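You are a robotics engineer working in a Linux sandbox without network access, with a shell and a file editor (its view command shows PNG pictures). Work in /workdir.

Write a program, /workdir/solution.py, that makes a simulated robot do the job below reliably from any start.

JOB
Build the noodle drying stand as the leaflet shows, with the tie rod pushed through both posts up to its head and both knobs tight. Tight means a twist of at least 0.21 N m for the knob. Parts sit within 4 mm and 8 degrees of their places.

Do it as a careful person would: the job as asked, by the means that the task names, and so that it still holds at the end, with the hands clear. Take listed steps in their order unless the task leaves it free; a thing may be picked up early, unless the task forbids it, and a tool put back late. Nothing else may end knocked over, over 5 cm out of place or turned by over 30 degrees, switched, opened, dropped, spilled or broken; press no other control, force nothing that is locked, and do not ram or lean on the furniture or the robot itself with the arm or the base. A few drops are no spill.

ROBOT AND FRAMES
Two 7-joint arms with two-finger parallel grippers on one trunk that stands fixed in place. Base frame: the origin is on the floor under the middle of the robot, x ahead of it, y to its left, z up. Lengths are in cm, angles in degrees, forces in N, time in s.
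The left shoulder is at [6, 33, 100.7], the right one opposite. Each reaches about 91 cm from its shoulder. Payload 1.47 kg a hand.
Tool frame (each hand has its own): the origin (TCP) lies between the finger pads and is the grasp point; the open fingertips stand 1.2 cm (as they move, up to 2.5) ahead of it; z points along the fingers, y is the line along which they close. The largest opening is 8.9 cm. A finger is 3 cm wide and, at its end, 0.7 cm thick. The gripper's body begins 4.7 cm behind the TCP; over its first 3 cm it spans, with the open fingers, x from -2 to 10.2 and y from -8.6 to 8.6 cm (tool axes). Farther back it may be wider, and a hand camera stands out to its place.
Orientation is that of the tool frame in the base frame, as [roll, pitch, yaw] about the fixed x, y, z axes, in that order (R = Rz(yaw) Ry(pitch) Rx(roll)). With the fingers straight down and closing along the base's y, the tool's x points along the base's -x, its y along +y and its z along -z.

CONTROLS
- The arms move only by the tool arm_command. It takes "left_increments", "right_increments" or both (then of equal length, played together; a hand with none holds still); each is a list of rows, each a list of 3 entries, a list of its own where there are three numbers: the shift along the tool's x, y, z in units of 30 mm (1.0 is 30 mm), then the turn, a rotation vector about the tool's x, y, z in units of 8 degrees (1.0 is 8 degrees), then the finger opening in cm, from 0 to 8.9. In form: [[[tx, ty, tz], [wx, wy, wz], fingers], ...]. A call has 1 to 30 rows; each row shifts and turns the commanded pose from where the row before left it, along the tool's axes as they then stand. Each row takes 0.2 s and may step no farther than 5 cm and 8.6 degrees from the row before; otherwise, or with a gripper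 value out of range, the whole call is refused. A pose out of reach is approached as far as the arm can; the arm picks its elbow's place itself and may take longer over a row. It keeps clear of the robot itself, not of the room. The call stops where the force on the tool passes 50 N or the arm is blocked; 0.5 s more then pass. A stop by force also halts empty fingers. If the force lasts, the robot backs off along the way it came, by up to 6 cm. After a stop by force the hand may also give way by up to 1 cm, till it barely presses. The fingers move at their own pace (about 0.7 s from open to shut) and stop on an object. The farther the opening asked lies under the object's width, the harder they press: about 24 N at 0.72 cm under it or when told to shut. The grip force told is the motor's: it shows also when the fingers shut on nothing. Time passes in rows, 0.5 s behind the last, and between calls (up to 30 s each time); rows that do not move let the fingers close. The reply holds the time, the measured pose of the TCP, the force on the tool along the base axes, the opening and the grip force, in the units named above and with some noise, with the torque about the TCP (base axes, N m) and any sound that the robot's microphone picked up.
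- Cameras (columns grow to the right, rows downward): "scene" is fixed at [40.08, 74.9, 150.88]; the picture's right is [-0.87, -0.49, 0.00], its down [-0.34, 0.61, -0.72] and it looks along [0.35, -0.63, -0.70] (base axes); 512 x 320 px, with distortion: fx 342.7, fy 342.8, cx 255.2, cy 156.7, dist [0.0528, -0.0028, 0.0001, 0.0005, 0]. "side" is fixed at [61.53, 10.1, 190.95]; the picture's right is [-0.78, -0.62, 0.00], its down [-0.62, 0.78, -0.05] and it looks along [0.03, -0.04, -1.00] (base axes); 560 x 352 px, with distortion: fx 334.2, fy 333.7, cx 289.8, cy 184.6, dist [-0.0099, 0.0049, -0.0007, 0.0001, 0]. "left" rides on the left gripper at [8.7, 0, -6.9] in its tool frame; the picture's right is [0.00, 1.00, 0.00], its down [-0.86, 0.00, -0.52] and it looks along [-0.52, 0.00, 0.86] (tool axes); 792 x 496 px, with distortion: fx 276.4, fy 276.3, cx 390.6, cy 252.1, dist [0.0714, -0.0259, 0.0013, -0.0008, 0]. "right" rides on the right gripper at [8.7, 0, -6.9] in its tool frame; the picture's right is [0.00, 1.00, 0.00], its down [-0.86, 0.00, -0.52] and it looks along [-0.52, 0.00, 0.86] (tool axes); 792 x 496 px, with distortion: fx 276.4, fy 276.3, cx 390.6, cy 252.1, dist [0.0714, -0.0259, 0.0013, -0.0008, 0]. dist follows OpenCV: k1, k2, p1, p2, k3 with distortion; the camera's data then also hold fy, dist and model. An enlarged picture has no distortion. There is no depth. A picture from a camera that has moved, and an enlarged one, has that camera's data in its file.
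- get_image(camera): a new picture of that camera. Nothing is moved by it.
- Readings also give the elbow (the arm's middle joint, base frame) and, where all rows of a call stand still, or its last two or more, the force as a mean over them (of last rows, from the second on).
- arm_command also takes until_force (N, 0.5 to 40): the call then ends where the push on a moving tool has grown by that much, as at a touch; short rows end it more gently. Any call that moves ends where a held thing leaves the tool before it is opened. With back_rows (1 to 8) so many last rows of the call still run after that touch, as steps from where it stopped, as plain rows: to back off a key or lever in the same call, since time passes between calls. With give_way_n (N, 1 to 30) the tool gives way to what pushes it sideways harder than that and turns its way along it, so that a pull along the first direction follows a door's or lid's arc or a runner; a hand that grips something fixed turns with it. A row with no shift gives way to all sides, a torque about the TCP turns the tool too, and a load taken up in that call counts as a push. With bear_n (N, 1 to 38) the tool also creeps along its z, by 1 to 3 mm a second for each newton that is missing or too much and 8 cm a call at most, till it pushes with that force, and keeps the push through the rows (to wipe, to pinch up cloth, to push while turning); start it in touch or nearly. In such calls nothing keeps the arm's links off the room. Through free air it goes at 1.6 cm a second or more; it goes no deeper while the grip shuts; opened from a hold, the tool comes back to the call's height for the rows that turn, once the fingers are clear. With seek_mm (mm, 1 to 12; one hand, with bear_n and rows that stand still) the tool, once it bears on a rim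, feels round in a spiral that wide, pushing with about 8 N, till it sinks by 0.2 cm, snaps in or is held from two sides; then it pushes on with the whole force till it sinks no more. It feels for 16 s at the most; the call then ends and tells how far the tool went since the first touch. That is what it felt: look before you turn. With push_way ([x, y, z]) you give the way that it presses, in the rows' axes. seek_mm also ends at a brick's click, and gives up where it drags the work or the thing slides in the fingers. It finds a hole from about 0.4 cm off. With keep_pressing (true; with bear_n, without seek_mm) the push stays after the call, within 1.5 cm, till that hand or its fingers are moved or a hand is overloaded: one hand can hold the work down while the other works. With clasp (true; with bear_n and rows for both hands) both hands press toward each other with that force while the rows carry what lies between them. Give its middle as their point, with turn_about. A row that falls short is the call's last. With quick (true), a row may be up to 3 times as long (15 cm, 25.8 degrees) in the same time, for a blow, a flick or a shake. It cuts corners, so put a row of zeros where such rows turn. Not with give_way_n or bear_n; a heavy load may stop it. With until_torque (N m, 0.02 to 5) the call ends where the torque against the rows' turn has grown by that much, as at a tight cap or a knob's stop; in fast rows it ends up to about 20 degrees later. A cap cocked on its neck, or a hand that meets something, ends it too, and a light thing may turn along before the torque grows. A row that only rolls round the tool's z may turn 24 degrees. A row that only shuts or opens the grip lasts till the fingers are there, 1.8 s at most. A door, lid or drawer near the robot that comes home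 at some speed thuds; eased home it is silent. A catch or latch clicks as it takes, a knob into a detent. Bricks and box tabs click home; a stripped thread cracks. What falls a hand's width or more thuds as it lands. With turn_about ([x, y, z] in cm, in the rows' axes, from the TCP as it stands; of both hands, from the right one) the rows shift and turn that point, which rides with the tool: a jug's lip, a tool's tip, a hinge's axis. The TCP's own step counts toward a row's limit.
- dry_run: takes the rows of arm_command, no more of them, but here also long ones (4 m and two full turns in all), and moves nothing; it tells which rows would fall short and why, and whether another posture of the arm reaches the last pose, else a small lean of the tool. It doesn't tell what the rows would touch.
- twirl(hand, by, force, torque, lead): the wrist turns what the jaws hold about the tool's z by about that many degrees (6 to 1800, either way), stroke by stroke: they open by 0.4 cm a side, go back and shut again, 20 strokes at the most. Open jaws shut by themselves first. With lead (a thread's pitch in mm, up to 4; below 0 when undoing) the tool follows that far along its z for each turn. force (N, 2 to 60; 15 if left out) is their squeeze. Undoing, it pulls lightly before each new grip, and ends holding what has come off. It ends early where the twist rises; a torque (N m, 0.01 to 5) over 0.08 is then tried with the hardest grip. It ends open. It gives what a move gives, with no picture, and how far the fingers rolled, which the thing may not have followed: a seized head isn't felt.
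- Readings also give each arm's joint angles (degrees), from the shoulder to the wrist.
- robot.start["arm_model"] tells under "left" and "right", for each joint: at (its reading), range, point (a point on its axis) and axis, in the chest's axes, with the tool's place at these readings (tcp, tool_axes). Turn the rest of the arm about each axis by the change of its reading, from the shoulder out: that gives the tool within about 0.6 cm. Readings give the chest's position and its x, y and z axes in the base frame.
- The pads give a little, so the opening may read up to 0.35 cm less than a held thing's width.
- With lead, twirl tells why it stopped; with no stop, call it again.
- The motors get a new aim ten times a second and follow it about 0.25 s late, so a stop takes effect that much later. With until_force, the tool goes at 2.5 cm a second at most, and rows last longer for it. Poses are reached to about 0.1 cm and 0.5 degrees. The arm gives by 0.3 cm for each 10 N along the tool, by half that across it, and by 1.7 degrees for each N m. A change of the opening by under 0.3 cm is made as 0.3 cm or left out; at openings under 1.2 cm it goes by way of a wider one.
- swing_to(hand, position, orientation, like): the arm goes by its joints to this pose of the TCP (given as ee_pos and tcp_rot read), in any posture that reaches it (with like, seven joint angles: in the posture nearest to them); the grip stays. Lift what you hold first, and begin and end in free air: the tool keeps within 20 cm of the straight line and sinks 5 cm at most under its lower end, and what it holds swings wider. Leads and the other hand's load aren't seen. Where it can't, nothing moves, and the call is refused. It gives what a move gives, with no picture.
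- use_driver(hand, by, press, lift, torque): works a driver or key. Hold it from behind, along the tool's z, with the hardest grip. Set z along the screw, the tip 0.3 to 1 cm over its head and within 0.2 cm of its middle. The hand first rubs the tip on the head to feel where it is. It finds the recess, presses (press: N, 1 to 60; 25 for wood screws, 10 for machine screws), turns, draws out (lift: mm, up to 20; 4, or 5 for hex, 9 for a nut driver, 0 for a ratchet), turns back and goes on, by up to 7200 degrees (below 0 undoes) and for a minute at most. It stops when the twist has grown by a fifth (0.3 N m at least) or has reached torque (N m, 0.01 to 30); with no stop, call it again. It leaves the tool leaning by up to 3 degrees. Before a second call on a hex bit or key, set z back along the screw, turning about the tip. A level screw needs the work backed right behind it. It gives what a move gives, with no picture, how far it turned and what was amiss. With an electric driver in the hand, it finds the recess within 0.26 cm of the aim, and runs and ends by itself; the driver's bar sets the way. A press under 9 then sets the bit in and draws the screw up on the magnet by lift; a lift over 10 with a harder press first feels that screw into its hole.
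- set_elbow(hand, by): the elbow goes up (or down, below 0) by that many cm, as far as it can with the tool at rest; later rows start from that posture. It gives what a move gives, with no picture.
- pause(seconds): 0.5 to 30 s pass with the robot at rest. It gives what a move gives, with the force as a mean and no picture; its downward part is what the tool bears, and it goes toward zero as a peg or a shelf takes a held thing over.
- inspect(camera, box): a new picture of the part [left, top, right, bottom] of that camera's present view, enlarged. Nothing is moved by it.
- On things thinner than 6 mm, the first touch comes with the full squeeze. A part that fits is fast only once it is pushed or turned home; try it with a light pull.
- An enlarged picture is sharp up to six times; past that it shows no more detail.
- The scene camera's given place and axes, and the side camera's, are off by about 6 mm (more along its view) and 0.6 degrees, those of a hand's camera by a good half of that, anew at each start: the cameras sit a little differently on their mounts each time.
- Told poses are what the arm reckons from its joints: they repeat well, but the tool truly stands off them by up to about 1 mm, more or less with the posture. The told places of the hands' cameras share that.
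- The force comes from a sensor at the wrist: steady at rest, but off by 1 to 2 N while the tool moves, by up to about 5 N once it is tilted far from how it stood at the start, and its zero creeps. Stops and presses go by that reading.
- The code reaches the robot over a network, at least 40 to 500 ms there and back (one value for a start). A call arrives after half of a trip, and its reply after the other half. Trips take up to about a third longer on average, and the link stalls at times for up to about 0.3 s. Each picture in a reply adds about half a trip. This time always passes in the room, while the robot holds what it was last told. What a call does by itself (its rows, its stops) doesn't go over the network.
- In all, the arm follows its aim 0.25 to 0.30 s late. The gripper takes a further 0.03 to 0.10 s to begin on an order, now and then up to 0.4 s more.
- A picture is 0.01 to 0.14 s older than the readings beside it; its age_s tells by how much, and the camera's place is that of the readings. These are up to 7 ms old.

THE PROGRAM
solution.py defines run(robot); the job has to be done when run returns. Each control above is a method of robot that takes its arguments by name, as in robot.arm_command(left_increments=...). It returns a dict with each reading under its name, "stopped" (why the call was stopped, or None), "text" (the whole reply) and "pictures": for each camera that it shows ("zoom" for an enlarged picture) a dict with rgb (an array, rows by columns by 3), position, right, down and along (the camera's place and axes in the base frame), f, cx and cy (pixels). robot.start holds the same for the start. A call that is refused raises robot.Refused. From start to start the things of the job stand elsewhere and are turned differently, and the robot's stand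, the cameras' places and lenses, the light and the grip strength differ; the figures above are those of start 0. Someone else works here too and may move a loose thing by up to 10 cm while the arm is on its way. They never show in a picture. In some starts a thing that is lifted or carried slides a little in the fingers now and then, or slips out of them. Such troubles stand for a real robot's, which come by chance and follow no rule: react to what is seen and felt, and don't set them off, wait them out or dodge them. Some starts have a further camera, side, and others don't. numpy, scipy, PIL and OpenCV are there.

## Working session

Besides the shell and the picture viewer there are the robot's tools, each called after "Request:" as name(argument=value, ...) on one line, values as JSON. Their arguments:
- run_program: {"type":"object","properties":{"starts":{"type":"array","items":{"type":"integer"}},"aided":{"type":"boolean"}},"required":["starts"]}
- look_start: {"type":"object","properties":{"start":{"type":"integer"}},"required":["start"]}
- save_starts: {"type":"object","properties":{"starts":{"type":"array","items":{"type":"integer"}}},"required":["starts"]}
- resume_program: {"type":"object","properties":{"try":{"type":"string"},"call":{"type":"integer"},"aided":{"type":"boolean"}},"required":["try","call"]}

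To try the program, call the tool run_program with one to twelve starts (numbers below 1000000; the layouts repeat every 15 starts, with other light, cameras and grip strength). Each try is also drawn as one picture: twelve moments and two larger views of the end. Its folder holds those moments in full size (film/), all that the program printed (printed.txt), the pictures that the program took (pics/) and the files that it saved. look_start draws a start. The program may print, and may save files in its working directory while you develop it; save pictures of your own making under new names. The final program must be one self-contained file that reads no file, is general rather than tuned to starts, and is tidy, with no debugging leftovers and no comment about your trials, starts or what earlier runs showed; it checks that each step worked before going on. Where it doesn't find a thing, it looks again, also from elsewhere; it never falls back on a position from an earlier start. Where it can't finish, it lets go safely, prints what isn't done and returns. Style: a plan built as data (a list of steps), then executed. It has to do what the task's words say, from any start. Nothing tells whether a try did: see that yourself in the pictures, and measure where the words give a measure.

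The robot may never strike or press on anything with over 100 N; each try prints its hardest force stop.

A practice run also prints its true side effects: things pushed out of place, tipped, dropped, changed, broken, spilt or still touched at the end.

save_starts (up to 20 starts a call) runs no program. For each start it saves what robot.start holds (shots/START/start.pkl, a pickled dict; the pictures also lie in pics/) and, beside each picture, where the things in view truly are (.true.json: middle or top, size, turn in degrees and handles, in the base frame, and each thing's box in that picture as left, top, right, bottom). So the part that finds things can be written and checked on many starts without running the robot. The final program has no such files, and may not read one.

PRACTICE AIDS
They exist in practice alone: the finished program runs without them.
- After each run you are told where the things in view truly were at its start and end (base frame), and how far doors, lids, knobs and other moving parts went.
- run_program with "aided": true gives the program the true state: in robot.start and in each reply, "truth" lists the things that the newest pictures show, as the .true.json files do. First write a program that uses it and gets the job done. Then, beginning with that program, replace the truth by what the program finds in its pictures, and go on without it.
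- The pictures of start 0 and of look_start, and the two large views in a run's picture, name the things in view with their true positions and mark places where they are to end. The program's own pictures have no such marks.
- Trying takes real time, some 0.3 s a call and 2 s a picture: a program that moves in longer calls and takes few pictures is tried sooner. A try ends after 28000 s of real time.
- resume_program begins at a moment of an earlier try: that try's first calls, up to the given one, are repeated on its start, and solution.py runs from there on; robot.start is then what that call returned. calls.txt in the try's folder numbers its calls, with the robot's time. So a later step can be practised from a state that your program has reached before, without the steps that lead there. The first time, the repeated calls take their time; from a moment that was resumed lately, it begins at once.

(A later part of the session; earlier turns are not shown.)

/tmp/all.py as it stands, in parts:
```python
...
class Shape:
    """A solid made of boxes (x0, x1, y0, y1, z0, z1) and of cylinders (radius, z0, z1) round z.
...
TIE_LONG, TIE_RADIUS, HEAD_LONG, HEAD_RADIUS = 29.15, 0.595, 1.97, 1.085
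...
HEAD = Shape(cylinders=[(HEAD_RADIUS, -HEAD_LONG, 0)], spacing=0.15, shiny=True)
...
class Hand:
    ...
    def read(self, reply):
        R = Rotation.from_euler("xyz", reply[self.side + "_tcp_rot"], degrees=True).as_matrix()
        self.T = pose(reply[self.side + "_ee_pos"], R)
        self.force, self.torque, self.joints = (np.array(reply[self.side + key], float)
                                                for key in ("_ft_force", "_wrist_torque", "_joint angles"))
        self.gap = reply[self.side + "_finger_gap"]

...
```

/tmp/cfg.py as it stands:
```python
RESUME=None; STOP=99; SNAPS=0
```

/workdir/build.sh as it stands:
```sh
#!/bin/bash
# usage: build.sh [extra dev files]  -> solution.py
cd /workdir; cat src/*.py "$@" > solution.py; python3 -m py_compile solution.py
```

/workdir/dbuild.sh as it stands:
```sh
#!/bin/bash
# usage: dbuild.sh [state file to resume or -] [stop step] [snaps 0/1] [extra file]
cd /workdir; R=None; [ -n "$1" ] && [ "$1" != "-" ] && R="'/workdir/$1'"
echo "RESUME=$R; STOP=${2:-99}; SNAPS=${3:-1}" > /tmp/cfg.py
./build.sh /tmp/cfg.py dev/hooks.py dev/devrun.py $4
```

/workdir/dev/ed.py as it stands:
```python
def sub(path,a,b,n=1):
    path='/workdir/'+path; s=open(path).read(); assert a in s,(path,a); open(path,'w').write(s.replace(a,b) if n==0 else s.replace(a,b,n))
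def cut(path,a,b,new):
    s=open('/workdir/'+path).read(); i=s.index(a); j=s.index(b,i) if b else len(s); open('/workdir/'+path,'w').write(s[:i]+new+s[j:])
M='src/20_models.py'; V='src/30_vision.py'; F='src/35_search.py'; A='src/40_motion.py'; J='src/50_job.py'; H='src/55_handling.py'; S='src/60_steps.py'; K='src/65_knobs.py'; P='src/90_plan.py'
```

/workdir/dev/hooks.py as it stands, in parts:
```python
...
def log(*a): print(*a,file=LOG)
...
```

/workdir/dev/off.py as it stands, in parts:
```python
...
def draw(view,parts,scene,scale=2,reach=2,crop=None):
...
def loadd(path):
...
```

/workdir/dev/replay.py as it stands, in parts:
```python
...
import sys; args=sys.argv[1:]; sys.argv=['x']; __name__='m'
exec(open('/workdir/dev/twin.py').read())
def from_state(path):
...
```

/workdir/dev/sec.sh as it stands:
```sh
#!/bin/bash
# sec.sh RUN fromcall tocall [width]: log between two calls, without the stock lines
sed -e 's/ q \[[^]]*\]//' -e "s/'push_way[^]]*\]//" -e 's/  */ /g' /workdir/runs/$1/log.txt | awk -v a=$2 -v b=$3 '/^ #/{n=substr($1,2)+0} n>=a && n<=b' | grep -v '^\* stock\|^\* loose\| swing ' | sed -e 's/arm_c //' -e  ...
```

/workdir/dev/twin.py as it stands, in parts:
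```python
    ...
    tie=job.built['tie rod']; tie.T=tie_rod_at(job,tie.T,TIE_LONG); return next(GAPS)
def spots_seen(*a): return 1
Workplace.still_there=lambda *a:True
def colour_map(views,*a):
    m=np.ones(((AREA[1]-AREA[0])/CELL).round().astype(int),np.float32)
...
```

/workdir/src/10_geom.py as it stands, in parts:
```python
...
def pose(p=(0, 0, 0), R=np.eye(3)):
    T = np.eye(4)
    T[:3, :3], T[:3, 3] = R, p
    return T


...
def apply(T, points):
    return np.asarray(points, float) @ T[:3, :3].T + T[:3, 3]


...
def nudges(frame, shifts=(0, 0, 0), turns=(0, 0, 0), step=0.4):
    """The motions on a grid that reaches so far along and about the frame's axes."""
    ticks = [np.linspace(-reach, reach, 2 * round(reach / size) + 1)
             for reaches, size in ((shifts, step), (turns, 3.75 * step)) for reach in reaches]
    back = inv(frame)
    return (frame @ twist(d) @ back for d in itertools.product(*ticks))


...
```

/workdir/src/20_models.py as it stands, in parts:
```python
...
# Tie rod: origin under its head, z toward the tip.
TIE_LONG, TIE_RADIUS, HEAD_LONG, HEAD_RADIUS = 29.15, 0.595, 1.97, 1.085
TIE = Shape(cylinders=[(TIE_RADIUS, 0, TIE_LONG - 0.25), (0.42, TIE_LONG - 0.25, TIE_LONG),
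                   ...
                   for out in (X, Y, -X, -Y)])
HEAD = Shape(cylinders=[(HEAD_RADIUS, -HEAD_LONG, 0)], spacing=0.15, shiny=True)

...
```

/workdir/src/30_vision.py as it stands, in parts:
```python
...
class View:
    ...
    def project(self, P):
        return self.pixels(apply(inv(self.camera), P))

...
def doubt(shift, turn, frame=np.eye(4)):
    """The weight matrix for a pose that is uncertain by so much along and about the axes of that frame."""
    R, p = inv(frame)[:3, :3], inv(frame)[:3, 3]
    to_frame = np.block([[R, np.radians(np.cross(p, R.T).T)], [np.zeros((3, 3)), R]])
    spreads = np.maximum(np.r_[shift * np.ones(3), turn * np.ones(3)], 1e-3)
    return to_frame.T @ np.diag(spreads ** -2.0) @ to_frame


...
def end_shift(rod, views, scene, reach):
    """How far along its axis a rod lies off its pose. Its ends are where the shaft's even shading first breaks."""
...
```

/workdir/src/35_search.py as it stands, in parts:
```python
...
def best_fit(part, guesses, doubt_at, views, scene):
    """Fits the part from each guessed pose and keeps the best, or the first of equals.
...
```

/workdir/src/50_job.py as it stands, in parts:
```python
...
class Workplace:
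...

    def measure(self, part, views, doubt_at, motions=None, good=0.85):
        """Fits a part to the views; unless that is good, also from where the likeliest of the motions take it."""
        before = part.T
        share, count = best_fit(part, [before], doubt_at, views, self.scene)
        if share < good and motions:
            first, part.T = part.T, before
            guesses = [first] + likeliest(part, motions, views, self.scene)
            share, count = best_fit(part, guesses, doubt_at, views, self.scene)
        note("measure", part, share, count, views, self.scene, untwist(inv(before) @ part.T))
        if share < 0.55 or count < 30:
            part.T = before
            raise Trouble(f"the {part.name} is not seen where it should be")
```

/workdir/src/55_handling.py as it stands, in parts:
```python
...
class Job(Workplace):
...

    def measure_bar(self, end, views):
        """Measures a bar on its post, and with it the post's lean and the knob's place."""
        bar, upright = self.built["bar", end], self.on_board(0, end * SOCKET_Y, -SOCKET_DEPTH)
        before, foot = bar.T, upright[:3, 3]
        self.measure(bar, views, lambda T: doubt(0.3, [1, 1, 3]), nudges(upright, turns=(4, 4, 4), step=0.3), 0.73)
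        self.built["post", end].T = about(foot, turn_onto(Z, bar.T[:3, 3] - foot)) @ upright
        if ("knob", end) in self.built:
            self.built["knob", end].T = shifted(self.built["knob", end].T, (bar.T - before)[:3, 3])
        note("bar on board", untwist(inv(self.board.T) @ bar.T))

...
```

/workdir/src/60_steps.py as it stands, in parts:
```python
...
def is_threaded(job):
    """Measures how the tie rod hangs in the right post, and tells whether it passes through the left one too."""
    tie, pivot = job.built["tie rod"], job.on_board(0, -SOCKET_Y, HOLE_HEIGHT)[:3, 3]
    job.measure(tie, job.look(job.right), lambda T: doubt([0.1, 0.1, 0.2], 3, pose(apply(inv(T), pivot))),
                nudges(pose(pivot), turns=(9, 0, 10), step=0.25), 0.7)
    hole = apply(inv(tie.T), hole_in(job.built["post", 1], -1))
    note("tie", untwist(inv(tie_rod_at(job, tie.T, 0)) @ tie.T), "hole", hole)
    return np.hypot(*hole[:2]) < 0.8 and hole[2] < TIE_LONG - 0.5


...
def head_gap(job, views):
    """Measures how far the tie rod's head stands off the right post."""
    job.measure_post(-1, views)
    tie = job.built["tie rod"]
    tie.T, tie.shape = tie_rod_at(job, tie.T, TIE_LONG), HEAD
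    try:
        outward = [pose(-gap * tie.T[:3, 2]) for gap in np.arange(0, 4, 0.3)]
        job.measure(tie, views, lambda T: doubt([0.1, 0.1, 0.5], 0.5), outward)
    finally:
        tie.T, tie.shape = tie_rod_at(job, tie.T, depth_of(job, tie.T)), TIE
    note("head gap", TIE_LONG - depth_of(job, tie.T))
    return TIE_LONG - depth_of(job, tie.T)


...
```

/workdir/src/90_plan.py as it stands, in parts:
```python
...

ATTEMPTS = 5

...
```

View /tmp/a.png

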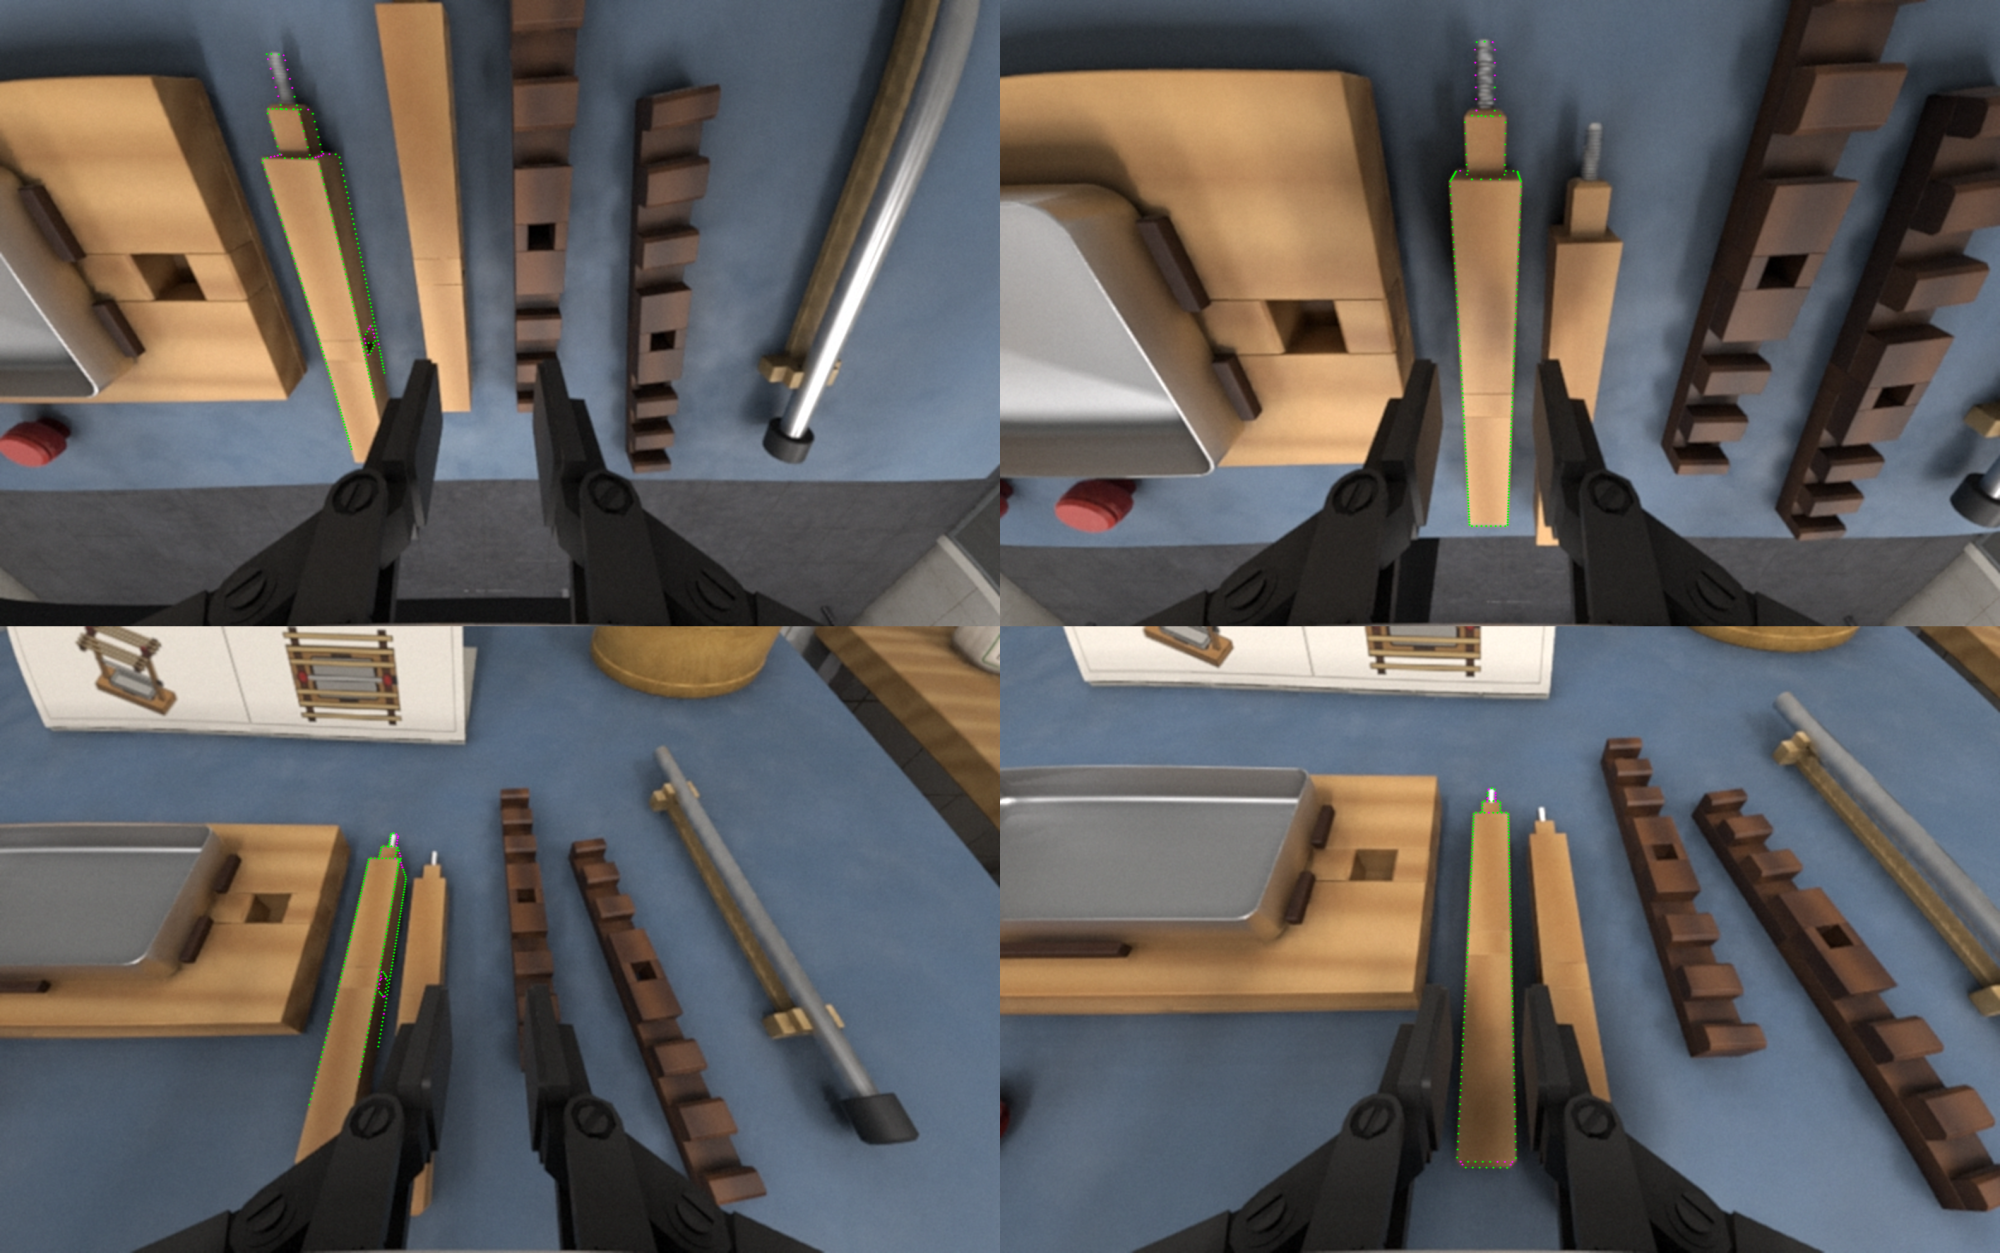

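```bash
cd /workdir && for a in "119 176 184" "119 200 208" "119 224 232" "126 130 142" "128 355 366" "116 26 34" "117 26 35"; do set -- $a; echo "== $a"; dev/sec.sh 038_start$1 $2 $3 190 | grep "^\*\|!!!" | tail -9; done; ls runs/038_start119/dbg_18* runs/038_start119/dbg_20* runs/038_start126/dbg_14[01]* runs/038_start128/dbg_36*
```

```text
== 119 176 184
* board 0.91 516 [0.03 0. -0.02 -0. -0. 0.]
* post 0.92 197 [0.01 -0.04 0. -2.62 0.15 0.03] | est-true [0. 0.04 -0.01] post yaw -93.0 tilt 3
* post on board [0.01 -13.02 -1.92 -2.62 0.15 0.03]
* tie rod 0.54 81 [0.07 0.02 -0.13 0.06 0.02 0.] | est-true [0.06 0.02 -0.1] tie rod yaw -3.0 tilt 90
!!!!! trouble at call 183 the tie rod is not seen where it should be | measure:1129 < head_gap:1659 < measured_gap:1677 < seat_tie_rod:1681 < carry_out:1932
== 119 200 208
* board 0.98 540 [-0.06 -0.02 0.12 -0. -0. 0.07]
* views board | est-true [-0.01 0.01 0.14] base board yaw -93.0 tilt 0
* found tie rod 0.76489437 0.31 False [95.23 -6.22 75.82 0. 0. -85.64]
* board 0.91 515 [0.02 -0.03 -0.12 -0. -0. -0.06]
* post 0.94 212 [0.01 -0.05 -0. -2.62 0.15 0.1] | est-true [-0.03 -0.02 -0.01] post yaw -93.0 tilt 3
* post on board [0.01 -13.03 -1.92 -2.62 0.15 0.1]
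* tie rod 0.55 82 [0.05 0.02 -0.12 -0.02 0.04 -0.] | est-true [-0. -0.04 -0.09] tie rod yaw -3.0 tilt 90
!!!!! trouble at call 207 the tie rod is not seen where it should be | measure:1129 < head_gap:1659 < measured_gap:1677 < seat_tie_rod:1681 < carry_out:1932
== 119 224 232
* board 0.99 550 [-0.03 0.04 0.09 -0. 0. 0.05]
* views board | est-true [-0.02 0.01 0.11] base board yaw -93.0 tilt 0
* found tie rod 0.75706834 0.38 False [95.2 -6.17 75.81 0.02 0.02 -85.6]
* board 0.92 516 [0.02 -0. -0.11 -0. -0. -0.06]
* post 0.96 216 [0.01 -0.05 -0. -2.65 0.18 0.1] | est-true [-0.03 0.02 -0.03] post yaw -93.0 tilt 3
* post on board [0.01 -13.03 -1.92 -2.65 0.18 0.1]
* tie rod 0.55 83 [0.07 0.02 -0.12 0.03 0.03 -0.] | est-true [0.01 0.01 -0.12] tie rod yaw -3.0 tilt 90
* head gap 0.12
== 126 130 142
* board 1.00 314 [-0.03 -0.01 -0.08 0. -0. -0.05]
* tie rod 0.51 70 [0.7 1.79 -0.67 7.14 -2.48 0.77] | est-true [-0.14 -0.18 -0.09] tie rod yaw -6.0 tilt 97
!!!!! trouble at call 141 the tie rod is not seen where it should be | measure:1129 < is_threaded:1615 < thread_tie_rod:1633 < carry_out:1932
== 128 355 366
* knob 0.87 122 [-0.03 -0.02 -0. 0. 0. -1.5] | est-true [-0. 0.04 0.08] knob yaw -97.0 tilt 0
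* knob 0.47 122 [0. 0. -0. 0. 0. -0.] | est-true [0.5 -5.56 0.07] knob yaw -95.0 tilt 0
!!!!! trouble at call 365 the knob is not seen where it should be | measure:1129 < pick:1286 < start_knob:1787 < carry_out:1932
== 116 26 34
* found rod 0.8644036 0.88 False [75.75 33.27 75.77 -0. 0.07 4.87]
* found rod 0.85514915 0.84 False [75.02 41.76 75.75 0. -0.09 4.72]
* found rod 0.8490985 0.88 False [76.09 29.17 75.77 -0. 0.11 4.87]
* found rod 0.83709586 0.97 False [76.48 24.9 75.79 -0. 0. 4.82]
* found tie rod 0.83235943 0.83 False [76.75 -44.44 75.79 0. 0.08 -0.87]
* found tie rod 0.79853314 0.44 False [94.95 -6.31 75.82 0. 0. -91.47]
* pan 0.94 123 [0.08 0.18 -0.01 -0. -0. -0.03] | est-true [-0.07 -0.12 -0.07] flour pan yaw -95.0 tilt 0
* pan 0.48 119 [0. 0. -0. -0. -0. -0.01] | est-true [-2.77 7.78 -0.07] flour pan yaw -95.0 tilt 0
!!!!! trouble at call 33 the pan is not seen where it should be | measure:1129 < pick:1286 < set_pan:1473 < carry_out:1932
== 117 26 35
* found rod 0.89699847 0.89 False [74. 43.52 75.81 0. 0.03 -9.34]
* found rod 0.88245463 0.95 False [71.97 31.06 75.85 0.01 0.14 -9.27]
* found rod 0.87886184 0.91 False [72.61 35.13 75.84 0.01 0.08 -9.33]
* found rod 0.8729999 0.95 False [71.27 26.84 75.86 0.01 0.06 -9.28]
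* found tie rod 0.86438584 0.84 False [81.64 -44.83 75.85 -0.01 0.05 11.02]
* found tie rod 0.7215464 0.54 False [94.82 10.2 75.82 -0.02 -0.02 -85.01]
* pan 1.00 112 [0.02 0.04 -0.02 0. -0. -0.04] | est-true [0.04 0.07 0.01] flour pan yaw -85.0 tilt 0
* pan 0.49 113 [-0. 0.01 -0.01 0. -0. -0.] | est-true [-0.36 -8.62 0.01] flour pan yaw -86.0 tilt 0
!!!!! trouble at call 34 the pan is not seen where it should be | measure:1129 < pick:1286 < set_pan:1473 < carry_out:1932
runs/038_start119/dbg_183_post.pkl
runs/038_start119/dbg_183_tierod.pkl
runs/038_start119/dbg_201_bar.pkl
runs/038_start119/dbg_201_board.pkl
runs/038_start119/dbg_201_knob.pkl
runs/038_start119/dbg_201_rod.pkl
runs/038_start119/dbg_201_tierod.pkl
runs/038_start119/dbg_207_post.pkl
runs/038_start119/dbg_207_tierod.pkl
runs/038_start126/dbg_141_tierod.pkl
runs/038_start128/dbg_363_knob.pkl
runs/038_start128/dbg_365_knob.pkl
```

```bash
cd /workdir && python3 - <<'EOF'
import sys; sys.path.insert(0,'/workdir/dev')
from off import *
rows=[]
V,S,p,tr=loadd('runs/038_start119/dbg_183_tierod.pkl'); p.shape=HEAD
def crop(v,p,S,w=160,h=100,sc=6):
    c=v.project(p.T[:3,3][None])[0]; im=draw(v,[p],S,scale=sc); x,y=int(c[0]*sc),int(c[1]*sc)
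    im=np.pad(im,((h*sc,h*sc),(w*sc,w*sc),(0,0))); return im[y+h*sc//2:y+h*sc*3//2,x+w*sc//2:x+w*sc*3//2]
rows.append(np.hstack([crop(v,p,S) for v in V]))
V,S,p,tr=loadd('runs/038_start126/dbg_141_tierod.pkl')
rows.append(cv2.resize(np.hstack([draw(v,[p],S) for v in V]),(1920,601),interpolation=cv2.INTER_AREA))
Image.fromarray(np.vstack(rows)).save('/tmp/a.png')
EOF
grep -h "measure tie rod" runs/038_start1*/log.txt | awk '{print $5,$6}' | sort -n | head -30 | tr '\n' ';'
```

```text
0.51 70;0.54 81;0.55 82;0.55 83;0.55 83;0.57 78;0.59 80;0.59 89;0.60 89;0.61 213;0.61 82;0.61 90;0.62 85;0.62 93;0.64 95;0.65 98;0.65 98;0.66 89;0.66 99;0.68 104;0.68 108;0.68 91;0.68 93;0.69 105;0.69 106;0.71 108;0.71 109;0.72 108;0.74 111;0.74 259;
```

View /tmp/a.png

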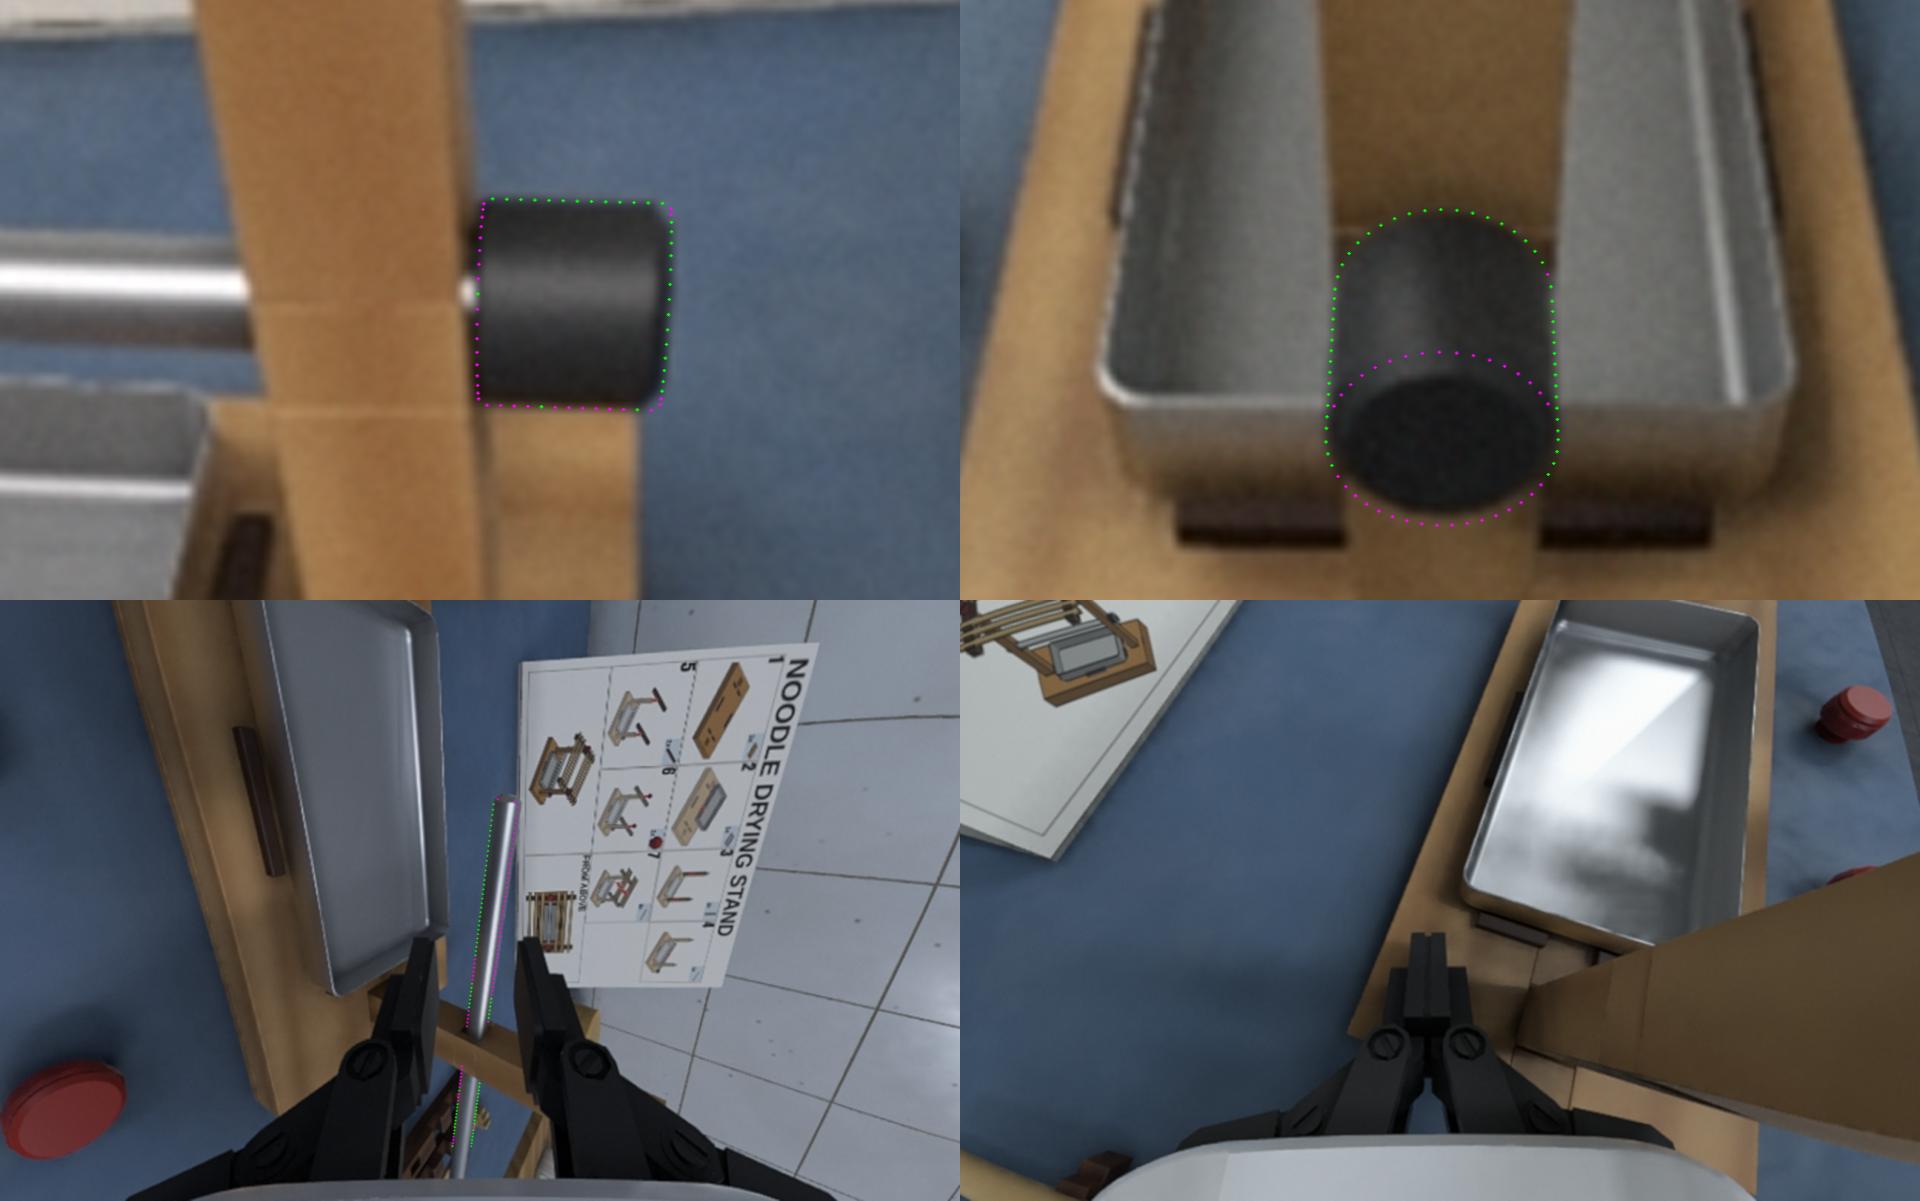

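```bash
cd /workdir && cat > dev/b_head2.py <<'EOF'
import sys,re,glob; sys.path.insert(0,'/workdir/dev')
from off import *
shapes={'old':HEAD,'ch':Shape(cylinders=[(HEAD_RADIUS, 0.2-HEAD_LONG, 0),(0.88,-HEAD_LONG,0.2-HEAD_LONG)], spacing=0.15, shiny=True),
 'ch_matt':Shape(cylinders=[(HEAD_RADIUS, 0.2-HEAD_LONG, 0),(0.88,-HEAD_LONG,0.2-HEAD_LONG)], spacing=0.15),
 'ch_rim':Shape(cylinders=[(HEAD_RADIUS, 0.2-HEAD_LONG, 0),(0.88,-HEAD_LONG,0.2-HEAD_LONG)], spacing=0.15, shiny=True,trusted=lambda P:P[:,2]<-0.05),
 'ch_rim_matt':Shape(cylinders=[(HEAD_RADIUS, 0.2-HEAD_LONG, 0),(0.88,-HEAD_LONG,0.2-HEAD_LONG)], spacing=0.15,trusted=lambda P:P[:,2]<-0.05)}
res={k:[] for k in shapes}
for r in sorted(glob.glob('runs/038_*')):
    L=open(r+'/log.txt').read().split('\n'); call=0
    for i,l in enumerate(L):
        if l.startswith('  #'): call=int(l.split()[0][1:])
        if l.startswith('* head gap'):
            f=[g for c in (call+2,call+4,call+6) for g in glob.glob(f'{r}/dbg_{c:03d}_tierod.pkl')][0]
            V,S,p,tr=loadd(f); T0=p.T.copy(); t=[t for t in tr if t['name']=='tie rod'][0]; line=''
            for k,sh in shapes.items():
                p.shape=sh; share,count=best_fit(p,[T0],lambda T: doubt([0.1,0.1,0.5],0.5),V,S); d=(apply(p.T,[0,0,13.6])-t['centre'])[1]
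                wrong=max(best_fit(p,[T0@pose(-g*Z)],lambda T: doubt([0.1,0.1,0.5],0.5),V,S)[0]*(abs((inv(T0)@p.T)[2,3])>0.25) for g in (0.6,1,1.5,2.5))
                res[k].append((share,count,d,wrong)); line+=f' {k} {share:.2f} {count} {d:+.2f} w{wrong:.2f} |'
            print(r[-3:],l[2:],line)
for k,v in res.items(): v=np.array(v); print(k,v.mean(0).round(2),v.std(0).round(2),v.min(0).round(2),v.max(0).round(2))
EOF
python3 dev/b_head2.py
```

```text
115 head gap 1.51  old 0.70 107 +0.09 w0.13 | ch 0.78 153 +0.05 w0.26 | ch_matt 0.85 166 +0.05 w0.34 | ch_rim 0.84 104 +0.05 w0.20 | ch_rim_matt 0.86 107 +0.05 w0.33 |
115 head gap 0.00  old 0.56 83 +0.12 w0.16 | ch 0.64 123 +0.02 w0.13 | ch_matt 0.80 155 +0.01 w0.36 | ch_rim 0.75 93 +0.01 w0.19 | ch_rim_matt 0.90 112 +0.01 w0.35 |
115 head gap 0.08  old 0.60 82 +0.12 w0.15 | ch 0.69 124 +0.04 w0.14 | ch_matt 0.82 148 +0.04 w0.42 | ch_rim 0.78 96 +0.04 w0.22 | ch_rim_matt 0.87 107 +0.04 w0.36 |
116 head gap 1.45  old 0.71 109 -0.08 w0.21 | ch 0.78 153 -0.11 w0.13 | ch_matt 0.85 167 -0.11 w0.28 | ch_rim 0.85 106 -0.12 w0.21 | ch_rim_matt 0.88 110 -0.12 w0.33 |
116 head gap 0.02  old 0.60 89 -0.11 w0.13 | ch 0.66 128 -0.20 w0.14 | ch_matt 0.79 153 -0.20 w0.38 | ch_rim 0.77 96 -0.21 w0.20 | ch_rim_matt 0.91 113 -0.21 w0.32 |
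116 head gap 0.00  old 0.65 98 -0.02 w0.13 | ch 0.67 131 -0.19 w0.16 | ch_matt 0.82 160 -0.18 w0.37 | ch_rim 0.80 100 -0.19 w0.22 | ch_rim_matt 0.91 114 -0.19 w0.27 |
117 head gap 1.41  old 0.69 106 -0.02 w0.14 | ch 0.77 151 -0.08 w0.30 | ch_matt 0.88 174 -0.08 w0.36 | ch_rim 0.85 106 -0.09 w0.22 | ch_rim_matt 0.88 110 -0.09 w0.40 |
117 head gap 0.01  old 0.62 92 +0.11 w0.15 | ch 0.65 126 -0.03 w0.14 | ch_matt 0.81 157 -0.03 w0.38 | ch_rim 0.75 94 -0.04 w0.21 | ch_rim_matt 0.90 112 -0.04 w0.38 |
117 head gap 0.07  old 0.64 87 -0.01 w0.19 | ch 0.70 127 -0.09 w0.16 | ch_matt 0.83 151 -0.08 w0.43 | ch_rim 0.81 100 -0.09 w0.22 | ch_rim_matt 0.87 108 -0.09 w0.42 |
118 head gap 1.67  old 0.79 121 +0.04 w0.14 | ch 0.76 150 -0.05 w0.14 | ch_matt 0.90 177 -0.03 w0.31 | ch_rim 0.83 104 -0.06 w0.20 | ch_rim_matt 0.86 108 -0.04 w0.31 |
118 head gap 0.06  old 0.66 89 -0.00 w0.14 | ch 0.70 126 -0.06 w0.14 | ch_matt 0.87 156 -0.06 w0.39 | ch_rim 0.80 98 -0.07 w0.22 | ch_rim_matt 0.90 111 -0.07 w0.37 |
118 head gap 0.09  old 0.65 87 -0.01 w0.10 | ch 0.68 121 -0.08 w0.13 | ch_matt 0.83 148 -0.08 w0.38 | ch_rim 0.76 94 -0.08 w0.21 | ch_rim_matt 0.90 111 -0.08 w0.37 |
119 head gap 1.61  old 0.74 112 +0.04 w0.23 | ch 0.79 154 +0.00 w0.15 | ch_matt 0.86 168 +0.00 w0.29 | ch_rim 0.83 103 -0.01 w0.20 | ch_rim_matt 0.86 107 -0.01 w0.34 |
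119 head gap 0.12  old 0.55 82 +0.00 w0.18 | ch 0.64 124 -0.04 w0.13 | ch_matt 0.82 158 -0.04 w0.36 | ch_rim 0.77 95 -0.05 w0.18 | ch_rim_matt 0.92 113 -0.05 w0.37 |
119 head gap 0.31  old 0.67 100 -0.02 w0.25 | ch 0.68 131 -0.09 w0.13 | ch_matt 0.76 147 -0.08 w0.37 | ch_rim 0.77 95 -0.09 w0.23 | ch_rim_matt 0.88 108 -0.09 w0.28 |
119 head gap 0.07  old 0.55 82 +0.00 w0.16 | ch 0.64 124 -0.06 w0.14 | ch_matt 0.79 152 -0.06 w0.37 | ch_rim 0.77 95 -0.06 w0.19 | ch_rim_matt 0.91 112 -0.06 w0.33 |
125 head gap 1.30  old 0.69 105 -0.14 w0.13 | ch 0.76 149 -0.19 w0.27 | ch_matt 0.87 171 -0.19 w0.35 | ch_rim 0.85 106 -0.19 w0.21 | ch_rim_matt 0.89 111 -0.19 w0.28 |
125 head gap 0.07  old 0.63 84 -0.13 w0.12 | ch 0.64 114 -0.17 w0.13 | ch_matt 0.80 143 -0.18 w0.19 | ch_rim 0.79 97 -0.17 w0.22 | ch_rim_matt 0.86 106 -0.18 w0.38 |
125 head gap 0.11  old 0.60 81 -0.12 w0.25 | ch 0.64 116 -0.16 w0.12 | ch_matt 0.79 143 -0.16 w0.20 | ch_rim 0.80 98 -0.16 w0.22 | ch_rim_matt 0.89 110 -0.16 w0.42 |
126 head gap 1.44  old 0.75 113 +0.05 w0.40 | ch 0.69 133 +0.00 w0.11 | ch_matt 0.80 156 +0.00 w0.32 | ch_rim 0.83 103 -0.01 w0.22 | ch_rim_matt 0.89 110 -0.01 w0.23 |
126 head gap 0.12  old 0.61 91 +0.01 w0.13 | ch 0.66 128 -0.02 w0.12 | ch_matt 0.80 156 -0.02 w0.35 | ch_rim 0.80 99 -0.02 w0.21 | ch_rim_matt 0.90 111 -0.02 w0.31 |
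126 head gap 0.04  old 0.67 101 +0.08 w0.14 | ch 0.66 129 -0.02 w0.12 | ch_matt 0.81 158 -0.02 w0.40 | ch_rim 0.81 100 -0.03 w0.23 | ch_rim_matt 0.86 107 -0.03 w0.41 |
128 head gap 1.05  old 0.68 104 +0.02 w0.10 | ch 0.73 144 -0.04 w0.11 | ch_matt 0.83 163 -0.04 w0.34 | ch_rim 0.86 107 -0.04 w0.21 | ch_rim_matt 0.86 107 -0.04 w0.30 |
128 head gap 0.00  old 0.66 99 +0.21 w0.15 | ch 0.67 131 +0.04 w0.13 | ch_matt 0.77 150 +0.04 w0.33 | ch_rim 0.82 103 +0.04 w0.24 | ch_rim_matt 0.85 106 +0.04 w0.30 |
128 head gap 0.10  old 0.57 78 -0.04 w0.16 | ch 0.68 123 -0.08 w0.14 | ch_matt 0.79 143 -0.08 w0.38 | ch_rim 0.80 99 -0.08 w0.22 | ch_rim_matt 0.89 109 -0.08 w0.31 |
old [ 0.65 95.28  0.01  0.17] [ 0.06 11.83  0.08  0.06] [ 0.55 78.   -0.14  0.1 ] [  0.79 121.     0.21   0.4 ]
ch [  0.69 132.52  -0.06   0.15] [ 0.05 12.12  0.07  0.05] [  0.64 114.    -0.2    0.11] [  0.79 154.     0.05   0.3 ]
ch_matt [  0.82 156.8   -0.06   0.34] [0.03 9.41 0.07 0.06] [  0.76 143.    -0.2    0.19] [  0.9  177.     0.05   0.43]
ch_rim [ 0.8  99.64 -0.07  0.21] [0.03 4.29 0.07 0.01] [ 0.75 93.   -0.21  0.18] [  0.86 107.     0.05   0.24]
ch_rim_matt [  0.88 109.6   -0.07   0.34] [0.02 2.33 0.07 0.05] [  0.85 106.    -0.21   0.23] [  0.92 114.     0.05   0.42]
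```

```bash
cd /workdir && python3 - <<'EOF'
import sys; sys.path.insert(0,'dev')
from ed import *
sub(M,"29.15, 0.595, 1.97, 1.085","29.15, 0.595, 2.0, 1.085")
sub(M,"HEAD = Shape(cylinders=[(HEAD_RADIUS, -HEAD_LONG, 0)], spacing=0.15, shiny=True)",
"""HEAD = Shape(cylinders=[(HEAD_RADIUS, 0.2 - HEAD_LONG, 0), (0.88, -HEAD_LONG, 0.2 - HEAD_LONG)], spacing=0.15,
             shiny=True, trusted=lambda P: P[:, 2] < -0.05)""")
sub(J,"def measure(self, part, views, doubt_at, motions=None, good=0.85):","def measure(self, part, views, doubt_at, motions=None, good=0.85, least=0.55):")
sub(J,"if share < 0.55 or count < 30:","if share < least or count < 30:")
sub(S,"nudges(pose(pivot), turns=(9, 0, 10), step=0.25), 0.7)","nudges(pose(pivot), turns=(9, 0, 10), step=0.25), good=0.7, least=0.45)")
sub(S,"job.measure(tie, views, lambda T: doubt([0.1, 0.1, 0.5], 0.5), outward)","job.measure(tie, views, lambda T: doubt([0.1, 0.1, 0.5], 0.5), outward, good=0.7)")
sub(P,"ATTEMPTS = 5","ATTEMPTS = 6")
sub('dev/twin.py',"def spots_seen(*a): return 1","def spots_seen(*a): return 1\nOFF=itertools.cycle([0.3,0.0])\ndef end_shift(rod,*a): return next(OFF)")
EOF
dev/sec.sh 038_start126 142 200 190 | grep "^\*\|!!!\|===" | grep -v stock | head -30; for s in 115 116 117 118 119 125 126 128; do grep -h "measure\|^\* board" runs/038_start$s/log.txt; done | awk '{ if ($2=="board") print "board",$3; else if ($3=="tie") print "tie",$5; else print $3,$4}' | sort -k1,1 -k2,2n | awk '{a[$1]=a[$1]" "$2; n[$1]++} END {for (k in a) print k, n[k], substr(a[k],1,100)}'
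```

```text
* board 0.93 514 [0.08 0.15 0.11 0. -0. 0.11]
* views board | est-true [0.02 0.11 0.08] base board yaw -94.0 tilt 0
===== tie rod through the left post from call 160 t 333
* board 0.99 309 [-0.08 -0.13 -0.12 0. -0. -0.13]
* tie rod 0.78 123 [1.67 0.52 -0.5 1.79 -6.74 -0.09] | est-true [-0.14 0.03 -0.05] tie rod yaw -6.0 tilt 97
* tie [1.78 0.46 14.83 1.7 -7.06 -0.] hole [3.19 0.73 40.22]
* board 0.96 213 [-0.08 -0.04 0.01 -0. 0. 0.05]
* tie rod 0.84 83 [-0.45 -0.35 -0.08 -1.04 0.8 -0.] | est-true [0.02 -0.05 0.13] tie rod yaw -4.0 tilt 90
* aim error [-0.47 -0.51 -0.03 -1.07 1.07 -0.08]
* board 0.98 339 [0.05 0.01 0.01 -0. -0. 0.02]
* tie rod 0.98 225 [-0.01 0.33 -0. 0.69 0.25 0.04] | est-true [-0.05 0.12 -0.13] tie rod yaw -5.0 tilt 90
* tie [-0.06 0.25 28.27 0.38 0.18 0.] hole [-0.03 -0.07 26.88]
===== tie rod up to its head from call 189 t 387
* board 0.89 492 [0.2 0.12 0.15 0. 0. -0.04]
* post 0.91 191 [0.03 -0.05 -0.01 -2.67 -0.66 0.15] | est-true [0.13 0.01 0.08] post yaw -94.0 tilt 3
* post on board [0.03 -13.03 -1.93 -2.67 -0.66 0.15]
* tie rod 0.75 113 [0.07 0.05 -1.44 0.02 0.06 -0.] | est-true [0.11 0.06 -0.01] tie rod yaw -5.0 tilt 90
* head gap 1.44
pan 36  0.48 0.49 0.93 0.94 0.94 0.95 0.97 0.97 0.98 0.99 0.99 0.99 0.99 0.99 0.99 0.99 0.99 0.99 1.00 1.00
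rod 392  0.49 0.69 0.70 0.72 0.74 0.75 0.77 0.77 0.78 0.78 0.78 0.79 0.79 0.79 0.79 0.80 0.80 0.80 0.81 0.81
board 608  0.73 0.74 0.75 0.75 0.75 0.75 0.75 0.75 0.75 0.75 0.75 0.75 0.75 0.75 0.75 0.76 0.76 0.76 0.76 0.76
arm_c 17  l l l l l l l l r r r r r r r r r
at 7  call call call call call call call
tie 78  0.51 0.54 0.55 0.55 0.55 0.57 0.59 0.59 0.60 0.61 0.61 0.61 0.62 0.62 0.64 0.65 0.65 0.66 0.66 0.68
knob 87  0.47 0.69 0.72 0.72 0.73 0.73 0.74 0.74 0.74 0.75 0.75 0.75 0.75 0.75 0.76 0.76 0.76 0.77 0.77 0.77
post 124  0.76 0.77 0.79 0.81 0.81 0.83 0.83 0.83 0.83 0.83 0.85 0.85 0.85 0.86 0.86 0.87 0.87 0.87 0.88 0.88
bar 457  0.62 0.63 0.63 0.63 0.63 0.63 0.64 0.64 0.64 0.64 0.64 0.64 0.64 0.64 0.65 0.65 0.65 0.65 0.65 0.65
```

```bash
cd /workdir && python3 dev/twin.py "[0,5]" v | tail -32
```

```text
== posts upright
== drying rod at -3.6 cm
   pick left rod at [77.6 25.8 77.9] z[ 0.3  0.1 -0.9] y[ 0.3 -1.   0. ] play 0.35
   drop left at [67.   1.7 97.6] z[ 0.  -0.3 -0.9] x[ 0.  -0.9  0.3] 
   pick left rod at [67.   1.7 97.6] z[ 0.  -0.3 -0.9] y[-1.  -0.1  0. ] play 0.35
   drop left at [67.   2.  97.6] z[ 0.  -0.3 -0.9] x[ 0.  -0.9  0.3] 
== drying rod at +9.6 cm
   pick left rod at [74.9 29.5 77.8] z[ 0.7  0.2 -0.6] y[ 0.3 -1.  -0. ] play 0.35
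   drop left at [79.1  3.8 97.2] z[ 0.4 -0.7 -0.6] x[-0.3 -0.7  0.7] 
   pick left rod at [79.1  3.8 97.2] z[ 0.4 -0.7 -0.6] y[-0.9 -0.  -0.5] play 0.35
   drop left at [79.1  4.1 97.2] z[ 0.4 -0.7 -0.6] x[-0.3 -0.7  0.7] 
== drying rod at -6.6 cm
   pick left rod at [73.8 33.6 77.8] z[ 0.7  0.2 -0.6] y[ 0.3 -1.  -0. ] play 0.35
   drop left at [63.9  3.  97.5] z[ 0.  -0.8 -0.6] x[ 0.  -0.6  0.8] 
   pick left rod at [63.9  3.  97.5] z[ 0.  -0.8 -0.6] y[-1.  -0.1  0. ] play 0.35
   drop left at [63.9  3.3 97.5] z[ 0.  -0.8 -0.6] x[ 0.  -0.6  0.8] 
== drying rod at +6.6 cm
   pick left rod at [72.8 37.7 77.8] z[ 0.7  0.2 -0.6] y[ 0.3 -1.  -0. ] play 0.35
   drop left at [76.2  3.7 97.3] z[ 0.3 -0.8 -0.6] x[-0.3 -0.7  0.7] 
   pick left rod at [76.2  3.7 97.3] z[ 0.3 -0.8 -0.6] y[-0.9 -0.  -0.4] play 0.35
   drop left at [76.2  4.  97.3] z[ 0.3 -0.8 -0.6] x[-0.3 -0.7  0.7] 
== drying rod at -9.6 cm
   pick left rod at [71.6 41.6 77.9] z[ 0.7  0.2 -0.6] y[ 0.3 -1.  -0. ] play 0.35
   drop left at [60.9  2.9 97.5] z[ 0.  -0.8 -0.6] x[ 0.  -0.6  0.8] 
   pick left rod at [60.9  2.9 97.5] z[ 0.  -0.8 -0.6] y[-1.  -0.1  0. ] play 0.35
   drop left at [60.9  3.2 97.5] z[ 0.  -0.8 -0.6] x[ 0.  -0.6  0.8] 
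== drying rod at +3.6 cm
   pick left rod at [70.5 45.7 77.8] z[ 0.7  0.2 -0.6] y[ 0.3 -1.  -0. ] play 0.35
   drop left at [73.7  3.5 97.5] z[ 0.2 -0.8 -0.6] x[-0.1 -0.6  0.8] 
   pick left rod at [73.7  3.5 97.5] z[ 0.2 -0.8 -0.6] y[-1.  -0.1 -0.2] play 0.35
   drop left at [73.7  3.8 97.5] z[ 0.2 -0.8 -0.6] x[-0.1 -0.6  0.8] 
== last look, hands clear
```

```bash
cd /workdir && python3 - <<'EOF'
import sys; sys.path.insert(0,'dev')
from ed import *
sub(J if 'def measure_bar' in open(J).read() else H,"""        self.measure(bar, views, lambda T: doubt(0.3, [1, 1, 3]), nudges(upright, turns=(4, 4, 4), step=0.3), 0.73)
""","""        self.measure(bar, views, lambda T: doubt(0.3, [1, 1, 3]), nudges(upright, turns=(4, 4, 4), step=0.3),
                     good=0.73, least=0.48)
""")
EOF
./dbuild.sh - 99 0; rm -rf runs/035*/pics runs/036*/pics runs/037*/pics
```

```text
(no output)
```

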